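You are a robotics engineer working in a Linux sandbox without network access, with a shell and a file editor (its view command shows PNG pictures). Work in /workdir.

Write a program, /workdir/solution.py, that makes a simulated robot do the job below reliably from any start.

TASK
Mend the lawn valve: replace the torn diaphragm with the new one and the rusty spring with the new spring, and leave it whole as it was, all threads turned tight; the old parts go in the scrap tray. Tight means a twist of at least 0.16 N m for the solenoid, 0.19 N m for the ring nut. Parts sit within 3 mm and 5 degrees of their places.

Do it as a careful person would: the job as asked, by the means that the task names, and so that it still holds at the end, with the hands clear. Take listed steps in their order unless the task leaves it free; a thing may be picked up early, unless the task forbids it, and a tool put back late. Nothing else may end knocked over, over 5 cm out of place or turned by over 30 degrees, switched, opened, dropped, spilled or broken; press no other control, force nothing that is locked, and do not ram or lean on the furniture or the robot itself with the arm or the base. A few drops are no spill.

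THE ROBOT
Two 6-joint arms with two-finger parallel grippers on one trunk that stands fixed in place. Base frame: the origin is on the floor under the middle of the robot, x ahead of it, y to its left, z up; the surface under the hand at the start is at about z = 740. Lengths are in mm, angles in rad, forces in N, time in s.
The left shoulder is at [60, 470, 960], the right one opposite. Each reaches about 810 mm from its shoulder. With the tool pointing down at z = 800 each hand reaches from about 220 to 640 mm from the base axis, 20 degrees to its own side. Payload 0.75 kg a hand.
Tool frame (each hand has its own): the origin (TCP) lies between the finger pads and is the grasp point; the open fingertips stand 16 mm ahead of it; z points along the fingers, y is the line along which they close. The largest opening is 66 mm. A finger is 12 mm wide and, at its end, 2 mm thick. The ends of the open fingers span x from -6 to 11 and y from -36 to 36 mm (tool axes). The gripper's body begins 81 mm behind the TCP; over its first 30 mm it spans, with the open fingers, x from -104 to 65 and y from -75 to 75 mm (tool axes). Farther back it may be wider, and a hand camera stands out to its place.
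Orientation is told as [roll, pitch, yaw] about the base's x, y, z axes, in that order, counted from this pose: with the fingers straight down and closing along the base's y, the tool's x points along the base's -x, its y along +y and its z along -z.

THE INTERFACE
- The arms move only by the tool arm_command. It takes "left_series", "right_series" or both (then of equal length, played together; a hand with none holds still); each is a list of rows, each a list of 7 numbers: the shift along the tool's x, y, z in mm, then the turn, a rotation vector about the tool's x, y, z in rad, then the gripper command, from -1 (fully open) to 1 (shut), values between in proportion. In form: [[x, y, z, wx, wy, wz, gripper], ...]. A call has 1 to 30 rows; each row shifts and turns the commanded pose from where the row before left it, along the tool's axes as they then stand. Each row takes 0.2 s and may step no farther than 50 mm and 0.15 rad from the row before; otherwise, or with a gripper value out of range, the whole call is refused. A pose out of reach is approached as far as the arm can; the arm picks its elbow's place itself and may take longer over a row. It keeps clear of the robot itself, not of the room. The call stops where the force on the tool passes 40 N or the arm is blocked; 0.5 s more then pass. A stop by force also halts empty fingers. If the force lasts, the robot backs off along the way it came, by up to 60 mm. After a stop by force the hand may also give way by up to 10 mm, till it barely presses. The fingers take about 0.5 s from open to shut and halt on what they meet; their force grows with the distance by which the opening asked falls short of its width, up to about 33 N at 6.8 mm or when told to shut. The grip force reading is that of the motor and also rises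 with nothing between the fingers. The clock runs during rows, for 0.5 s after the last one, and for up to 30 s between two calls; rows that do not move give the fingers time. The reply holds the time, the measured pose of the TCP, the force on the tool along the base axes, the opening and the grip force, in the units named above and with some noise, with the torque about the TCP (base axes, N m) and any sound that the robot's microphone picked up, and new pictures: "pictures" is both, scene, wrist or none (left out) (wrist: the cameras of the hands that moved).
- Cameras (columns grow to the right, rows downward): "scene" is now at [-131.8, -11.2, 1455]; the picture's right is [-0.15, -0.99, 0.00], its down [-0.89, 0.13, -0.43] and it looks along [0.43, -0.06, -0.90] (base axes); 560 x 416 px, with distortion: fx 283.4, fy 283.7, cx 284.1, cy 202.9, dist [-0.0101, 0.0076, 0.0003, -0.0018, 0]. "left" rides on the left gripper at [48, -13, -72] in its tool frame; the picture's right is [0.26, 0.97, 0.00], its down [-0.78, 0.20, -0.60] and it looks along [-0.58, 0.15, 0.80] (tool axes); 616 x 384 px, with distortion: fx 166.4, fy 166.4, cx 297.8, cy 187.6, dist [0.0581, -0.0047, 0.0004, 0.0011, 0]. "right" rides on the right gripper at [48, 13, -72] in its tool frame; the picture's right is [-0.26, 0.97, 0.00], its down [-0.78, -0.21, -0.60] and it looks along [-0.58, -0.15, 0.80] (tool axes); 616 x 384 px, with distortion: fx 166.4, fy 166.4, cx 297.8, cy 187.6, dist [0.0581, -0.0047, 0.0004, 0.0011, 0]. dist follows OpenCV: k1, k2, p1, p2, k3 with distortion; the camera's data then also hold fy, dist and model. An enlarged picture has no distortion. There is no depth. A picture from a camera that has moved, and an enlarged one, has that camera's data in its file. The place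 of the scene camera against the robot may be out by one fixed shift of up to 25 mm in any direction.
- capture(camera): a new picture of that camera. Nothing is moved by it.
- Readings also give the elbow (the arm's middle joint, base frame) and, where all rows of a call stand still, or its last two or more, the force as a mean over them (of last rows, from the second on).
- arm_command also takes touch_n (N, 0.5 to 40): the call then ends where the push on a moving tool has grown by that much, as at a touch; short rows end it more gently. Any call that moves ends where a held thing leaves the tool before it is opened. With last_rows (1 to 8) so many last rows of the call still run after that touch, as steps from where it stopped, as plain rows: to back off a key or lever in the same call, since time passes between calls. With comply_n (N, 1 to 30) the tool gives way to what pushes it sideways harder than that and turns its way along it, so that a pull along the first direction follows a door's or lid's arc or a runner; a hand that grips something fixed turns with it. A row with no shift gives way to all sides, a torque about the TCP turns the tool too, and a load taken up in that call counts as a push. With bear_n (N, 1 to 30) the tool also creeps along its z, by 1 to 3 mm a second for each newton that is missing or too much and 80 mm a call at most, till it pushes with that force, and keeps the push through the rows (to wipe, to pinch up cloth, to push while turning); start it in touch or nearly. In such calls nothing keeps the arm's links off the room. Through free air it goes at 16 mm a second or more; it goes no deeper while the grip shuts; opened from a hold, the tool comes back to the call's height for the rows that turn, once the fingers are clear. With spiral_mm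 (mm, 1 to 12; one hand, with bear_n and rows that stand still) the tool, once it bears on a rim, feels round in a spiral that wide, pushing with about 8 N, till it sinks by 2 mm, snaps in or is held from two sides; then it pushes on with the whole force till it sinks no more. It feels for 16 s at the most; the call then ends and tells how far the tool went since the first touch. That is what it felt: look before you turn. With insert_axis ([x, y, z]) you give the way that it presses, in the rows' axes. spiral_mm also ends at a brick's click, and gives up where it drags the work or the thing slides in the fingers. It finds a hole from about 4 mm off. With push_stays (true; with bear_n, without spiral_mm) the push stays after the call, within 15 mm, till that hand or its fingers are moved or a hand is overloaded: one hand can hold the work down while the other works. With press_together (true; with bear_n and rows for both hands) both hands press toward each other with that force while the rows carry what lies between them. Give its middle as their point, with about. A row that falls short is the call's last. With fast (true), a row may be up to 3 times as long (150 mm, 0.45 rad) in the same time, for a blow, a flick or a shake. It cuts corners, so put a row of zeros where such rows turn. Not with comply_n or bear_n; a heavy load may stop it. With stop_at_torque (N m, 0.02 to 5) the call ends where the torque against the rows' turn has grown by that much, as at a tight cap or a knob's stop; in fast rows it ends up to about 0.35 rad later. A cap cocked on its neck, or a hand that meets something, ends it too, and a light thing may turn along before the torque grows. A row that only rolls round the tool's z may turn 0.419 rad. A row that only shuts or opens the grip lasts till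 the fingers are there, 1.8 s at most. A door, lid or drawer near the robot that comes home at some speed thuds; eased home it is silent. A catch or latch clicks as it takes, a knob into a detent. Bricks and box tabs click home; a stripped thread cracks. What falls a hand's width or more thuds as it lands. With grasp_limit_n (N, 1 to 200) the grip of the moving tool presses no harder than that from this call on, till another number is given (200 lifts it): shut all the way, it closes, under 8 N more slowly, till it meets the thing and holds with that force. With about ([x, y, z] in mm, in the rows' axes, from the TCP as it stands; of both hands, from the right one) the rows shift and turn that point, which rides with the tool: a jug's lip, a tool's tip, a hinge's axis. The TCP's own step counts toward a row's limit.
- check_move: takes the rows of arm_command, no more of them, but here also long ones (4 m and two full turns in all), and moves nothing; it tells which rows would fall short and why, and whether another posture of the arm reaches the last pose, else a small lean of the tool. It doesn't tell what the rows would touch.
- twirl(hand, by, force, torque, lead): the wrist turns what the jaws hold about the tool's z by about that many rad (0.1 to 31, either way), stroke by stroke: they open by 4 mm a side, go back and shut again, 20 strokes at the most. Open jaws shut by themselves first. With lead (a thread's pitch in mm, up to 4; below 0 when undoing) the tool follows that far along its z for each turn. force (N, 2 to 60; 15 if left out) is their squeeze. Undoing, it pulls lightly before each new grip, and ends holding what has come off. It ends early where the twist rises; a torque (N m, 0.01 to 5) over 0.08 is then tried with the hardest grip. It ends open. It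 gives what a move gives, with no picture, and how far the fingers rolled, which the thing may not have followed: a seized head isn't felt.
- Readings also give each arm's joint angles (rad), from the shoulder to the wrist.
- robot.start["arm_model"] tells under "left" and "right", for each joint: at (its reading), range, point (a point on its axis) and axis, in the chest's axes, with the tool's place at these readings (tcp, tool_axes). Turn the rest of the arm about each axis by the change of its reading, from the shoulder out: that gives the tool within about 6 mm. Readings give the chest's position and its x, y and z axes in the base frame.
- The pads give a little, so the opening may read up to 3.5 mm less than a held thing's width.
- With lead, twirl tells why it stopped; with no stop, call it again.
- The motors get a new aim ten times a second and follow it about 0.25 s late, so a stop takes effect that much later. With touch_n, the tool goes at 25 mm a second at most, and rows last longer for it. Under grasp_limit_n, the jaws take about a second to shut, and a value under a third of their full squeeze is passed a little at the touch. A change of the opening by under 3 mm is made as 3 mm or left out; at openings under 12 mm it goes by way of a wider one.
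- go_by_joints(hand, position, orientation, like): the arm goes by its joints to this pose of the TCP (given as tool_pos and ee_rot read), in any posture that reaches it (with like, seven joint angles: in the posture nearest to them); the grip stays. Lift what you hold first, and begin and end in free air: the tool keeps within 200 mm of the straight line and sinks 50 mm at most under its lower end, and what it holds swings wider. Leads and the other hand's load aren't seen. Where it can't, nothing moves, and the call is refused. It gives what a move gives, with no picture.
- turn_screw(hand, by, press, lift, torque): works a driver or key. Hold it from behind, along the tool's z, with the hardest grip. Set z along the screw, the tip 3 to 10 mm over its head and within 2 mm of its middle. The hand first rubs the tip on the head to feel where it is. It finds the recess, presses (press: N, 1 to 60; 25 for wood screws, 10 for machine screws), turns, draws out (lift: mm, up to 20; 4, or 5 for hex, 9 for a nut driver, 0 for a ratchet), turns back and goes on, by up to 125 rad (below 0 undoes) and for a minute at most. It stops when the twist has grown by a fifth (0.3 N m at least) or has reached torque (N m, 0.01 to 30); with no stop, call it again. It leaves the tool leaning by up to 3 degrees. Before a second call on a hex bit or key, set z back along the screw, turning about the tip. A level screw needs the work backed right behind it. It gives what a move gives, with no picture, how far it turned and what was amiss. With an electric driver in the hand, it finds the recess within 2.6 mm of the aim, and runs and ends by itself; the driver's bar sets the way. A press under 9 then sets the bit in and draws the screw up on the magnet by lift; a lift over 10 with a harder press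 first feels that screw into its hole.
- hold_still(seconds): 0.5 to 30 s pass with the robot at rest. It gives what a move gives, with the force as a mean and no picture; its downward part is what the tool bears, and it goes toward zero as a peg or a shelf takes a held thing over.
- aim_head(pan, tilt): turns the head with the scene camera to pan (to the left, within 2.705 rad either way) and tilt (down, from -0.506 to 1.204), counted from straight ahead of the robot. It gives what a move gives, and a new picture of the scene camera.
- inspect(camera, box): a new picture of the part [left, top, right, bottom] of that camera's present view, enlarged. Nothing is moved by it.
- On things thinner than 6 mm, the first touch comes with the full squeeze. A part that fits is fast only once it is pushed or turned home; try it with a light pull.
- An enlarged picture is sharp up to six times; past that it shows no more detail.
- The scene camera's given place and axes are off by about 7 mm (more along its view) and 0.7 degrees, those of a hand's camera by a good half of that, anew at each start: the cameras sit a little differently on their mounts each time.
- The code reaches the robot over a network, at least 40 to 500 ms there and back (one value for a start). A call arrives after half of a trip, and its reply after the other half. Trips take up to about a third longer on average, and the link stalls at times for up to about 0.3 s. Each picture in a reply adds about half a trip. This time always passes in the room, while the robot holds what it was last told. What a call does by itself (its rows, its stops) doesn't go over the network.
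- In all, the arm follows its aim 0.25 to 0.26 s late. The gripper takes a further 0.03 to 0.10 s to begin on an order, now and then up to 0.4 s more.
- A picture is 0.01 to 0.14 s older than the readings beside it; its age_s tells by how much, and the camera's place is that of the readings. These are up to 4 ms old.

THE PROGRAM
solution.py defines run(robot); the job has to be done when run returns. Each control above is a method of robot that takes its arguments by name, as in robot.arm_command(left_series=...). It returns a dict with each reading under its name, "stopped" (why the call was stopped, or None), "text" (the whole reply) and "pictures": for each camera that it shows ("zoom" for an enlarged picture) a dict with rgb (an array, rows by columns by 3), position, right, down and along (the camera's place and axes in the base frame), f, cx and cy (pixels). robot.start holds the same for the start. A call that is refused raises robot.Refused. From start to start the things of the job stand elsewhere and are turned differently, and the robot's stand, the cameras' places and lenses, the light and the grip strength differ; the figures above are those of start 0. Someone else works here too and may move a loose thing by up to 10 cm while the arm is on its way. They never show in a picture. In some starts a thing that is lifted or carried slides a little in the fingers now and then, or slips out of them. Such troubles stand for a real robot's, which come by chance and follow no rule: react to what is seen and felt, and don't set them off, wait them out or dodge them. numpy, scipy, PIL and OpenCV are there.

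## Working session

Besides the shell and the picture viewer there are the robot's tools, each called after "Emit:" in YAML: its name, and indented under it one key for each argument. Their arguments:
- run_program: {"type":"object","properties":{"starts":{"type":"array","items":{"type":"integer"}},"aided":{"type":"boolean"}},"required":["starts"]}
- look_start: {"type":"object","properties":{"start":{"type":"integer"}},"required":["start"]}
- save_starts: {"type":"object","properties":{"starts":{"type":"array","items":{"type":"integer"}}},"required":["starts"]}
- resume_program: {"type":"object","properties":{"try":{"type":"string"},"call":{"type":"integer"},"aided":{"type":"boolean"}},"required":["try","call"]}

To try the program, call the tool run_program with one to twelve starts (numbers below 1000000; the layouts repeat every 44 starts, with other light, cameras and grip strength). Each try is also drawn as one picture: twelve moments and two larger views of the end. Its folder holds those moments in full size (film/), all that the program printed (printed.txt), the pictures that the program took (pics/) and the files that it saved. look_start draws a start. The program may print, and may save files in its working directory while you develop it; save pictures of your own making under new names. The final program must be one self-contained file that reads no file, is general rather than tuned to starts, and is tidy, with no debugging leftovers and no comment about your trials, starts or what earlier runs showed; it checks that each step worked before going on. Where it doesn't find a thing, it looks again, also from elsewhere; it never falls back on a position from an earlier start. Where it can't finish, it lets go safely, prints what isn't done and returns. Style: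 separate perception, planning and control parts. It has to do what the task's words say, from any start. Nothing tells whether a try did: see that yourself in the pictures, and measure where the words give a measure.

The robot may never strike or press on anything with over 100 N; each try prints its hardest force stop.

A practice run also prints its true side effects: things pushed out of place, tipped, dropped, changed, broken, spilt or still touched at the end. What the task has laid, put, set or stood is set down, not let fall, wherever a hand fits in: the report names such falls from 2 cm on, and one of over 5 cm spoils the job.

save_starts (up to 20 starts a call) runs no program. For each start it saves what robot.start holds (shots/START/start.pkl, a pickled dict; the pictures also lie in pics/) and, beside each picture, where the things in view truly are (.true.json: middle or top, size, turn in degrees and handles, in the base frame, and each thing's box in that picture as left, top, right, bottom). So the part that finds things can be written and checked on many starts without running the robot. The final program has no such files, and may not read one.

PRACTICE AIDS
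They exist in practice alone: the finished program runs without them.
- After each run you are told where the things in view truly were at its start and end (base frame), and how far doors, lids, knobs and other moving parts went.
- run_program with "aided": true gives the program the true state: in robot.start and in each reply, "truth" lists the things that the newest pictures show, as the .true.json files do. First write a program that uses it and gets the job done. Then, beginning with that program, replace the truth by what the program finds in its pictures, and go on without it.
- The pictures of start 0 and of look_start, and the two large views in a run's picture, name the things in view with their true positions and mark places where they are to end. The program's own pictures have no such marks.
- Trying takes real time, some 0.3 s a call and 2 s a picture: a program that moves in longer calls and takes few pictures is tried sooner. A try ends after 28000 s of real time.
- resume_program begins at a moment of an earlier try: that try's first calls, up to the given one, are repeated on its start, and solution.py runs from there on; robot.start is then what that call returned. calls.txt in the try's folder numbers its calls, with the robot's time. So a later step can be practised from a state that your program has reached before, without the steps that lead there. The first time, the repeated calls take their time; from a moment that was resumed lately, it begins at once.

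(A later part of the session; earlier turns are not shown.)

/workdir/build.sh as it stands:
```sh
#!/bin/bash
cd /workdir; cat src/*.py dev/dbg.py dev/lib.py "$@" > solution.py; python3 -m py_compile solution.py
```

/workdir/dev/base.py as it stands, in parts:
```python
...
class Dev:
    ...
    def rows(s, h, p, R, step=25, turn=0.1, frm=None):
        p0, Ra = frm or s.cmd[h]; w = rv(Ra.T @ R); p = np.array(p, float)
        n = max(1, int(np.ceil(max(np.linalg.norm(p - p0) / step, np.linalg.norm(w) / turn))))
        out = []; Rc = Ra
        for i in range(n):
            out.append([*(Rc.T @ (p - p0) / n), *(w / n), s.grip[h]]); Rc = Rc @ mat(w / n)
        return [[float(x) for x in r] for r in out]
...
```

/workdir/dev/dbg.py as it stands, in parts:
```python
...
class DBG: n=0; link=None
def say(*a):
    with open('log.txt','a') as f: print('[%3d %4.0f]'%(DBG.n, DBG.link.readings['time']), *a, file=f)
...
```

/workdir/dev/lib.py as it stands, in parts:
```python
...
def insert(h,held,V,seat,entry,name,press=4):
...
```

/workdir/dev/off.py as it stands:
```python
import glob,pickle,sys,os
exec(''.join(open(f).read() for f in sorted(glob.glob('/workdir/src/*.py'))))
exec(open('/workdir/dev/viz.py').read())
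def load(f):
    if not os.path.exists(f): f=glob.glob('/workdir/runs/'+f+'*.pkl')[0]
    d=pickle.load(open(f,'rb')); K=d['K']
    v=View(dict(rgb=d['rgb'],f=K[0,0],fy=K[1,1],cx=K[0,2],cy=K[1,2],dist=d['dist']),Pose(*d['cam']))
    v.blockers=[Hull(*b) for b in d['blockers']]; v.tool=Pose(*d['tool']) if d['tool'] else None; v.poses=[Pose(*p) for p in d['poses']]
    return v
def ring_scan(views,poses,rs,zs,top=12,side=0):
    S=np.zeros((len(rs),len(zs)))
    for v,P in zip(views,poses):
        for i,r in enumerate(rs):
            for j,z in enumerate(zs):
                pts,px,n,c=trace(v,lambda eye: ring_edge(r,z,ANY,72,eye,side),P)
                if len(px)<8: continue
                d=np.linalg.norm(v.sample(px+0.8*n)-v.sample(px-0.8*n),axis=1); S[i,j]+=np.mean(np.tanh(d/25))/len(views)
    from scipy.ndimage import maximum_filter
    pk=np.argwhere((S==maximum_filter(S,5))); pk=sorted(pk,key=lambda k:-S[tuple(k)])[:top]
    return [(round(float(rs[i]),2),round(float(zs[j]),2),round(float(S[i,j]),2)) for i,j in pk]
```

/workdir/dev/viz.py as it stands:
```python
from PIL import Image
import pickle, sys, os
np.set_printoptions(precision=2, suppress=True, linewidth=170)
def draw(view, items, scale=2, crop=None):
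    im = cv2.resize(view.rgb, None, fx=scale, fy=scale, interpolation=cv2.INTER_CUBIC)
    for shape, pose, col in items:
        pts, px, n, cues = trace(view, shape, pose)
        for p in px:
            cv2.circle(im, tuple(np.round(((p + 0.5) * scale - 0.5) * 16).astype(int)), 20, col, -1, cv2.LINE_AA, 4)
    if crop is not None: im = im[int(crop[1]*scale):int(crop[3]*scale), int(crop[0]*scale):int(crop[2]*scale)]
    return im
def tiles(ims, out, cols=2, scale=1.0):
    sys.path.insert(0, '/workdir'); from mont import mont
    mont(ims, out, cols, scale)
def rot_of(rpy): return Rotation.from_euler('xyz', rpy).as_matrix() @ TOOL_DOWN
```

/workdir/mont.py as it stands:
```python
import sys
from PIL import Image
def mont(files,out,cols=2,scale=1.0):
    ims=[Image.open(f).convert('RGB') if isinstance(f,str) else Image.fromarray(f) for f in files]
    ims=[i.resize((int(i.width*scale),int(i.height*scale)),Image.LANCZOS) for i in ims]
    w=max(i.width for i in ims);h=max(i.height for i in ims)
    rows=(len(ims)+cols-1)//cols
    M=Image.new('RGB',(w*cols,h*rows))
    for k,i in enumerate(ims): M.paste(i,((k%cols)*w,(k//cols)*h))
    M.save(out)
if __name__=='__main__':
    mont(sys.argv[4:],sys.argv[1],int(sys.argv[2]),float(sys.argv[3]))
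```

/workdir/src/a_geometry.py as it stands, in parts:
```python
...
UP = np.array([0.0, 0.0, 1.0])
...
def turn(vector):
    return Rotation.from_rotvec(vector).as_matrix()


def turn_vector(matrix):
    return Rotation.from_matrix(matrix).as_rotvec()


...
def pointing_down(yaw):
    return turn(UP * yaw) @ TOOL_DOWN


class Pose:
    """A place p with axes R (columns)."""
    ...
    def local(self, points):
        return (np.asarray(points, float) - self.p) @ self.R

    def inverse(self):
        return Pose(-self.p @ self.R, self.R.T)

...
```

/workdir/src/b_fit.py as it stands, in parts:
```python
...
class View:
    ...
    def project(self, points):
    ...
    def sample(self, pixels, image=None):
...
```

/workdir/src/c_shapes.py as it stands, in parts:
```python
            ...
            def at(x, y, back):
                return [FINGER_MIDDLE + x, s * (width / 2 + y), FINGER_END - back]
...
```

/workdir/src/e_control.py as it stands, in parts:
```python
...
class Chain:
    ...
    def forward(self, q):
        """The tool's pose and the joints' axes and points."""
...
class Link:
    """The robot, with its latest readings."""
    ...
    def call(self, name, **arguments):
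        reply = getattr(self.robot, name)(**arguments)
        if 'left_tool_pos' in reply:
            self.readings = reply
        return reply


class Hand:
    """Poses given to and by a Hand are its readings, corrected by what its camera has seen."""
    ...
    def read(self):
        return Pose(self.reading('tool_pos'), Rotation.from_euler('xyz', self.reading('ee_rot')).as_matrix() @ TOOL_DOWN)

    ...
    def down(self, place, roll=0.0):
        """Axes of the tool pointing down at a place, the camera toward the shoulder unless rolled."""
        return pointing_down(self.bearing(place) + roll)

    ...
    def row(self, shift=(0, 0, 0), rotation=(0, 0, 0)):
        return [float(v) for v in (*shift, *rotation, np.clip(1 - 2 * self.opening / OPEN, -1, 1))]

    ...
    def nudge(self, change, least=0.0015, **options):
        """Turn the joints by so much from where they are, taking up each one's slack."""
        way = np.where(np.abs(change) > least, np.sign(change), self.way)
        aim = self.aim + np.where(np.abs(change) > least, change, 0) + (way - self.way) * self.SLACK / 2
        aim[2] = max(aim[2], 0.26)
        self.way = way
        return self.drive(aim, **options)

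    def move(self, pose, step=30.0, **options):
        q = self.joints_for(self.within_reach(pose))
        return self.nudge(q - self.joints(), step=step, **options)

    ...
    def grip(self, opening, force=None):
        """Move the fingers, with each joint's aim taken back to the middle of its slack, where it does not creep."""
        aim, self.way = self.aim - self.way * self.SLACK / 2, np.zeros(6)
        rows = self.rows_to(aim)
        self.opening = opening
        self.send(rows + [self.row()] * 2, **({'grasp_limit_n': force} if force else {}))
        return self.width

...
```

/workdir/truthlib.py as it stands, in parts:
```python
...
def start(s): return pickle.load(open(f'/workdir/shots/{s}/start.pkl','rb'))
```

View /workdir/view/a.png

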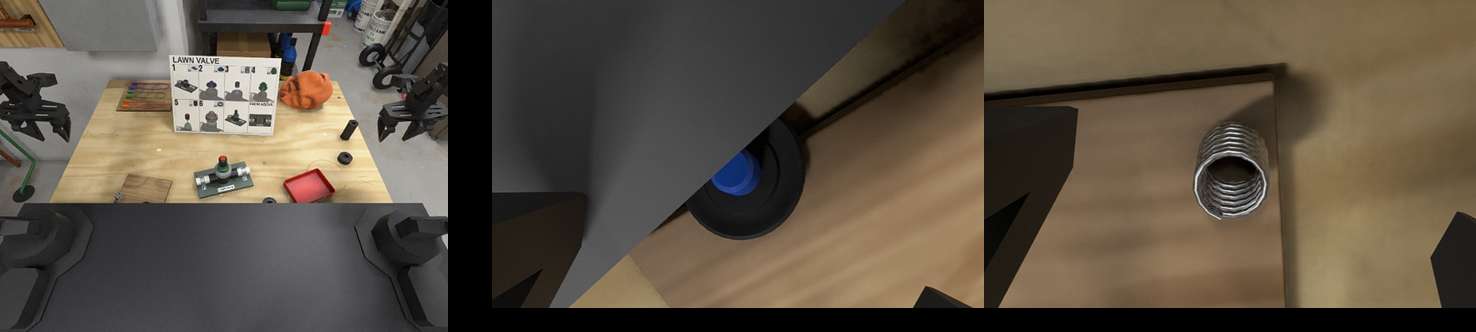

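View /workdir/runs/018_start3/film.png

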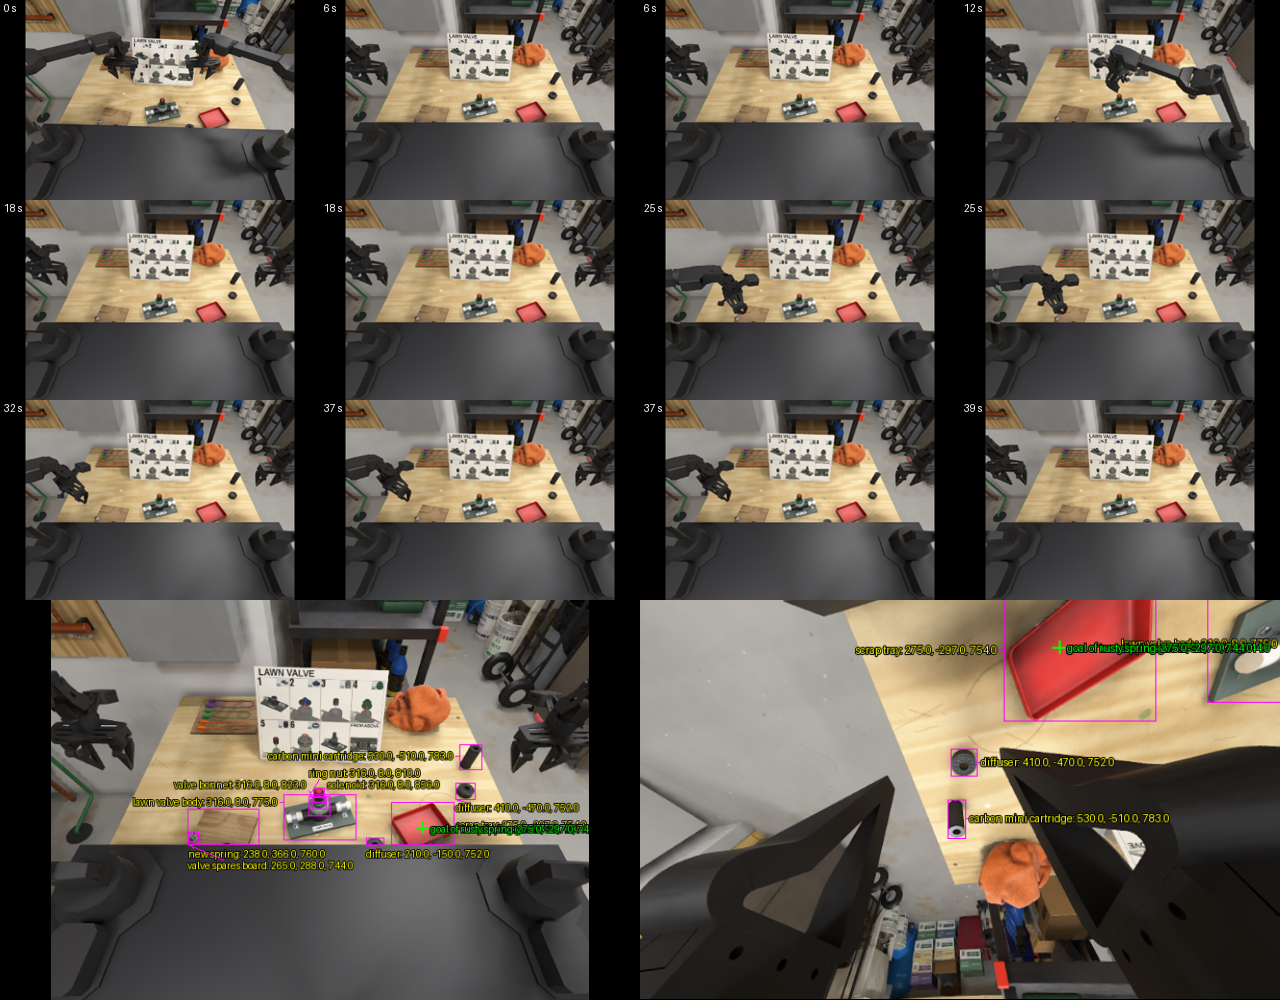

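```bash
cd /workdir && cat > dev/e12.py <<'EOF'
def probe(h,poses):
    last=h.chain.forward(h.aim)[0]; rows=[]
    for p in poses:
        rows.append(h.row(last.local(p.p),turn_vector(last.R.T@p.R))); last=p
    return h.link.call('check_move',**{h.side+'_series':rows})
def run(robot):
    link=Link(robot); DBG.link=link; h=Hand(link,'left')
    P=np.array([300,270,950]); h.move(Pose(P,h.down(P)))
    def pose(p,yaw,lean,z=0): return Pose(np.array(p)+UP*z,turn([0,lean,0])@pointing_down(yaw))
    p=[196,267,765]
    r=probe(h,[pose(p,-0.9,0,150),pose(p,-0.9,0)]); say({k:v for k,v in r.items()})
    r=probe(h,[pose([300,267,765],-0.9,0,150),pose([300,267,765],-0.9,0)]); say({k:v for k,v in r.items()})
    for op in (66,30):
      h.grip(op)
      for p in ([196,267,765],[215,267,765],[238,366,765],[240,267,765]):
        for lean in (0,0.2,0.4):
            out=''
            for yaw in np.radians([0,-45,-90,-135,-179,135,90,45]):
                try: t=probe(h,[pose(p,yaw,lean,150),pose(p,yaw,lean)])['text']
                except robot.Refused as e: t='R'
                out+=' '+('ok' if t==r['text'] else '--')
            say(op,p,lean,out)
    say(h.chain.limits, robot.start['arm_model'].keys(), list(robot.start.keys()))
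EOF
./build.sh dev/e12.py
```

```text
(no output)
```

Emit:
run_program:
  starts: [3]

```text
start 3: the program ran to its end; ended at 92 s after 197 calls; force stops 0; side effects: none; picture: runs/019_start3/film.png
truly, at the start (base frame, mm): lawn valve body middle [316.0, 8.0, 775.0], turned -75.0 degrees; new spring middle [238.0, 366.0, 760.0], turned -33.0 degrees; valve bonnet middle [316.0, 8.0, 823.0], turned -75.0 degrees; solenoid middle [316.0, 8.0, 856.0], turned -75.0 degrees; ring nut middle [316.0, 8.0, 810.0], turned -75.0 degrees; scrap top [275.0, -297.0, 744.0], turned -68.0 degrees; valve spares board middle [265.0, 288.0, 744.0], turned -100.0 degrees; diffuser middle [210.0, -150.0, 752.0], turned -79.0 degrees; scrap tray middle [275.0, -297.0, 754.0], turned -68.0 degrees; leaflet middle [639.0, 4.0, 873.0], turned -93.0 degrees; diffuser middle [410.0, -470.0, 752.0], turned -4.0 degrees; carbon mini cartridge middle [530.0, -510.0, 783.0], turned 10.0 degrees
truly, at the end (base frame, mm): lawn valve body middle [316.0, 8.0, 775.0], turned -75.0 degrees; new spring middle [238.0, 366.0, 760.0], turned -33.0 degrees; valve bonnet middle [316.0, 8.0, 823.0], turned -75.0 degrees; solenoid middle [316.0, 8.0, 856.0], turned -75.0 degrees; ring nut middle [316.0, 8.0, 810.0], turned -75.0 degrees; scrap top [275.0, -297.0, 744.0], turned -68.0 degrees; valve spares board middle [265.0, 288.0, 744.0], turned -100.0 degrees; diffuser middle [210.0, -150.0, 752.0], turned -79.0 degrees; scrap tray middle [275.0, -297.0, 754.0], turned -68.0 degrees; leaflet middle [639.0, 4.0, 873.0], turned -93.0 degrees; diffuser middle [410.0, -470.0, 752.0], turned -4.0 degrees; carbon mini cartridge middle [530.0, -510.0, 783.0],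 turned 10.0 degrees
```

```bash
cd /workdir; cut -c1-900 runs/019_start3/log.txt
```

```text
[  2    2] {'stopped': None, 'text': "left hand would fall short: row 2 (row 2: the arm would meet the robot's body; short by 86.0 mm and 0.0 rad; no clear posture reaches the last pose from here)", 'left hand would fall short': "row 2 (row 2: the arm would meet the robot's body; short by 86.0 mm and 0.0 rad; no clear posture reaches the last pose from here)", 'pictures': {}}
[  3    2] {'stopped': None, 'text': 'every row is in reach', 'every row is in reach': '', 'pictures': {}}
[ 12    5] 66 [196, 267, 765] 0  -- -- -- -- -- -- -- --
[ 20    5] 66 [196, 267, 765] 0.2  ok -- -- -- ok -- -- --
[ 28    5] 66 [196, 267, 765] 0.4  ok -- -- -- ok -- -- --
[ 36    5] 66 [215, 267, 765] 0  ok -- -- -- ok -- -- --
[ 44    5] 66 [215, 267, 765] 0.2  ok -- -- -- ok -- -- --
[ 52    5] 66 [215, 267, 765] 0.4  ok ok ok ok ok ok ok ok
[ 60    5] 66 [238, 366, 765] 0  ok ok ok ok ok -- ok ok
[ 68    5] 66 [238, 366, 765] 0.2  ok ok ok ok ok ok ok ok
[ 76    5] 66 [238, 366, 765] 0.4  ok ok ok ok ok ok ok ok
[ 84    5] 66 [240, 267, 765] 0  ok ok ok ok ok -- ok ok
[ 92    5] 66 [240, 267, 765] 0.2  ok ok ok ok ok ok ok ok
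[100    5] 66 [240, 267, 765] 0.4  ok ok ok ok ok ok ok ok
[109   50] 30 [196, 267, 765] 0  -- -- -- -- -- -- -- --
[117   50] 30 [196, 267, 765] 0.2  ok -- -- -- ok -- -- --
[125   50] 30 [196, 267, 765] 0.4  ok -- -- -- ok -- -- --
[133   50] 30 [215, 267, 765] 0  ok -- -- -- ok -- ok --
[141   50] 30 [215, 267, 765] 0.2  ok ok ok ok ok ok ok ok
[149   50] 30 [215, 267, 765] 0.4  ok ok ok ok ok ok ok ok
[157   50] 30 [238, 366, 765] 0  ok ok ok ok ok -- ok ok
[165   50] 30 [238, 366, 765] 0.2  ok ok ok ok ok ok ok ok
[173   50] 30 [238, 366, 765] 0.4  ok ok ok ok ok ok ok ok
[181   50] 30 [240, 267, 765] 0  ok ok ok ok ok -- ok ok
[189   50] 30 [240, 267, 765] 0.2  ok ok ok ok ok ok ok ok
[197   50] 30 [240, 267, 765] 0.4  ok ok ok ok ok ok ok ok
[197   50] [[-3.05  3.05]
 [-1.82  1.22]
 [ 0.03  3.11]
 [-3.05  3.05]
 [-1.83  2.2 ]
 [-3.05  3.05]] dict_keys(['left', 'right']) ['stopped', 'text', 'time', 'left_tool_pos', 'left_ee_rot', 'left_contact_force', 'left_moment', 'left_gripper_width', 'left_grip_force', 'left_joint angles', 'left_elbow', 'right_tool_pos', 'right_ee_rot', 'right_contact_force', 'right_moment', 'right_gripper_width', 'right_grip_force', 'right_joint angles', 'right_elbow', 'chest position', 'chest axes', 'head pan, tilt', 'pictures', 'arm_model']
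```

```bash
cd /workdir
python3 - <<'EOF'
import glob,sys
sys.path.insert(0,'/workdir')
from mont import mont
from PIL import Image
import numpy as np
ims=[]
for s in (5,11,17,24,30,35,39,16):
    d=f'runs/018_start{s}/'
    t=np.array(Image.open(glob.glob(d+'z_006_tile.png')[0]).resize((400,296),Image.LANCZOS))
    n=np.array(Image.open(glob.glob(d+'z_*spr_near.png')[0]).crop((160,45,456,341)))
    ims.append(np.hstack([t,n]))
mont(ims,'view/a.png',2,1.0)
EOF
```

```text
(no output)
```

View /workdir/view/a.png

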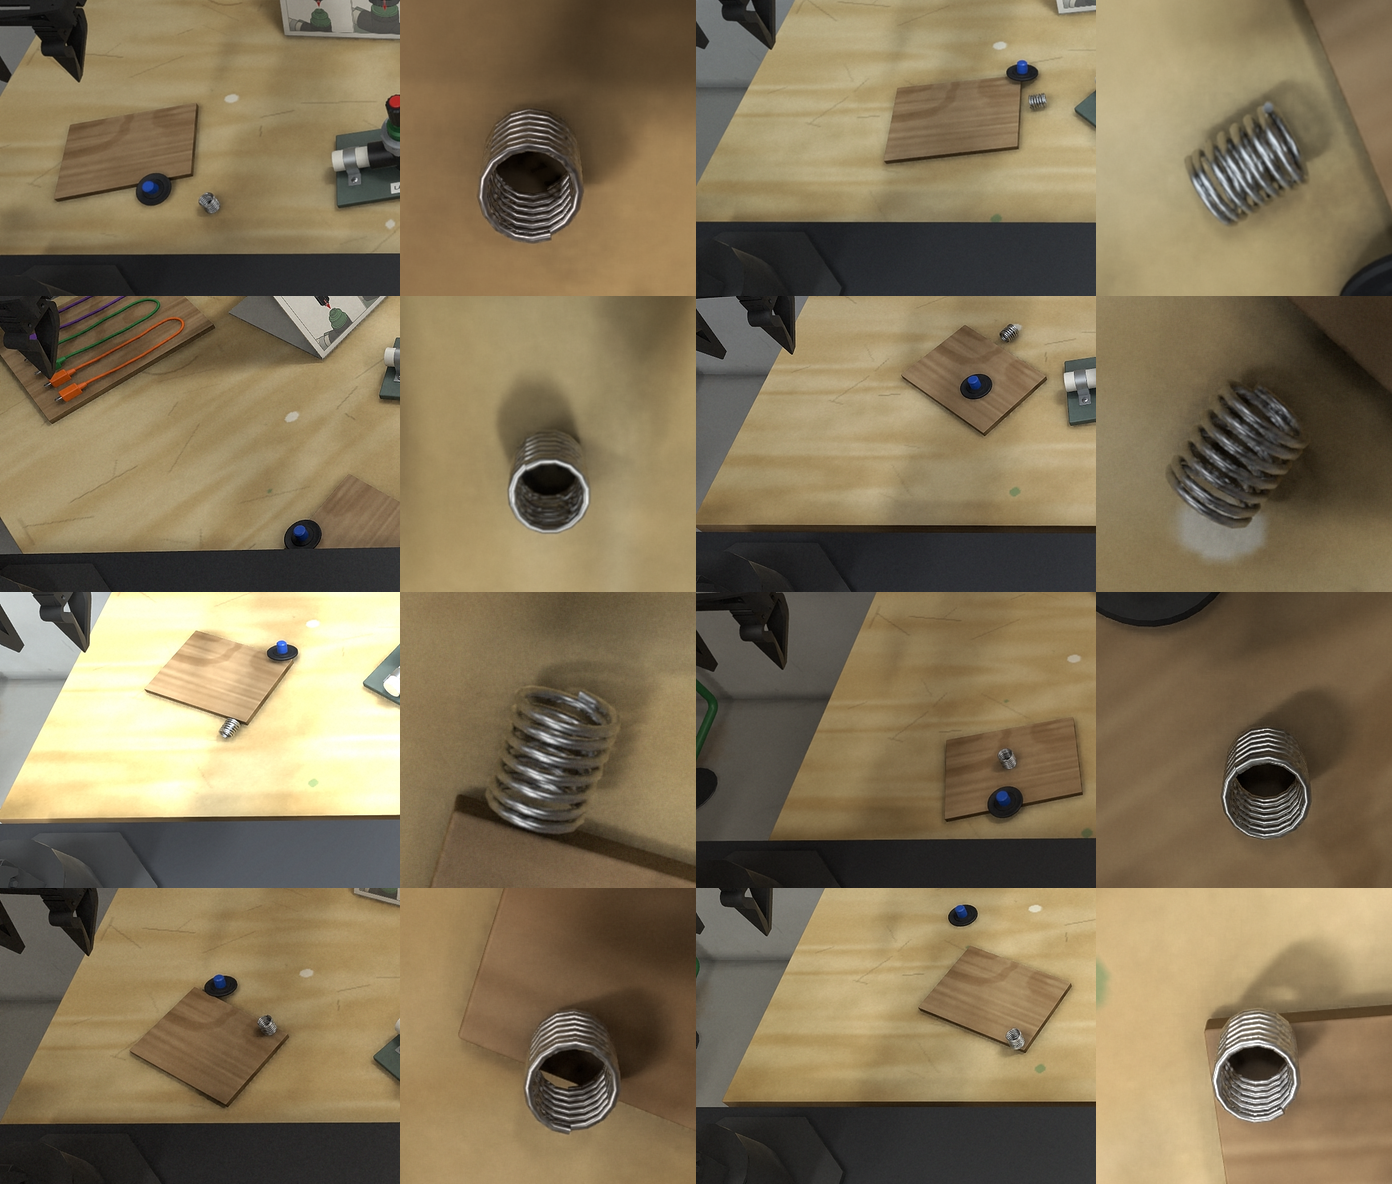

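```bash
cd /workdir; ls runs/017_start0/*empty*pkl runs/017_start0/*dia_[wz]*pkl runs/017_start0/*spr_[wz]*pkl | xargs -n1 basename | tr '\n' ' '; cat > dev/an8.py <<'EOF'
exec(open('/workdir/dev/off.py').read())
W=[load(f'017_start0/z_{n:03d}') for n in (2,5,8)]; Z=[load(f'017_start0/z_{n+1:03d}') for n in (2,5,8)]
P=[z.camera@(w.camera.inverse()@w.poses[0]) for w,z in zip(W,Z)]
for z,p in zip(Z,P): print(p.local(z.camera.p), ring_scan([z],[p],np.arange(7,11,.1),np.arange(54,66,.25),2))
# rectified views of the pipe's plane
ims=[]
for w in W:
    p=w.poses[0]; g=np.stack(np.meshgrid(np.arange(-110,110,.25),np.arange(62,-62,-.25)),-1); g=np.concatenate([g,0*g[...,:1]+8],-1)
    ims.append(w.sample(w.project(p.at(g)),w.rgb)); print(p.local(w.camera.p))
tiles(ims[:2],'view/a.png',2,0.9)
EOF
python3 dev/an8.py
```

```text
z_002_empty_w.pkl z_003_empty_z.pkl z_005_empty_w.pkl z_006_empty_z.pkl z_008_empty_w.pkl z_009_empty_z.pkl z_046_dia_w.pkl z_047_dia_z.pkl z_049_dia_w.pkl z_050_dia_z.pkl z_052_dia_w.pkl z_053_dia_z.pkl z_091_spr_w.pkl z_092_spr_z.pkl z_094_spr_w.pkl z_095_spr_z.pkl z_097_spr_w.pkl z_098_spr_z.pkl [ 17.19  55.24 225.54] [(7.8, 58.5, 0.95), (10.0, 58.5, 0.94)]
[-53.46 -14.28 221.11] [(7.8, 58.5, 0.81), (10.0, 58.5, 0.76)]
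[ 39.78 -41.15 222.84] [(7.9, 57.25, 0.98), (10.1, 57.25, 0.98)]
[ 17.19  55.24 225.54]
[-53.46 -14.28 221.11]
[ 39.78 -41.15 222.84]
```

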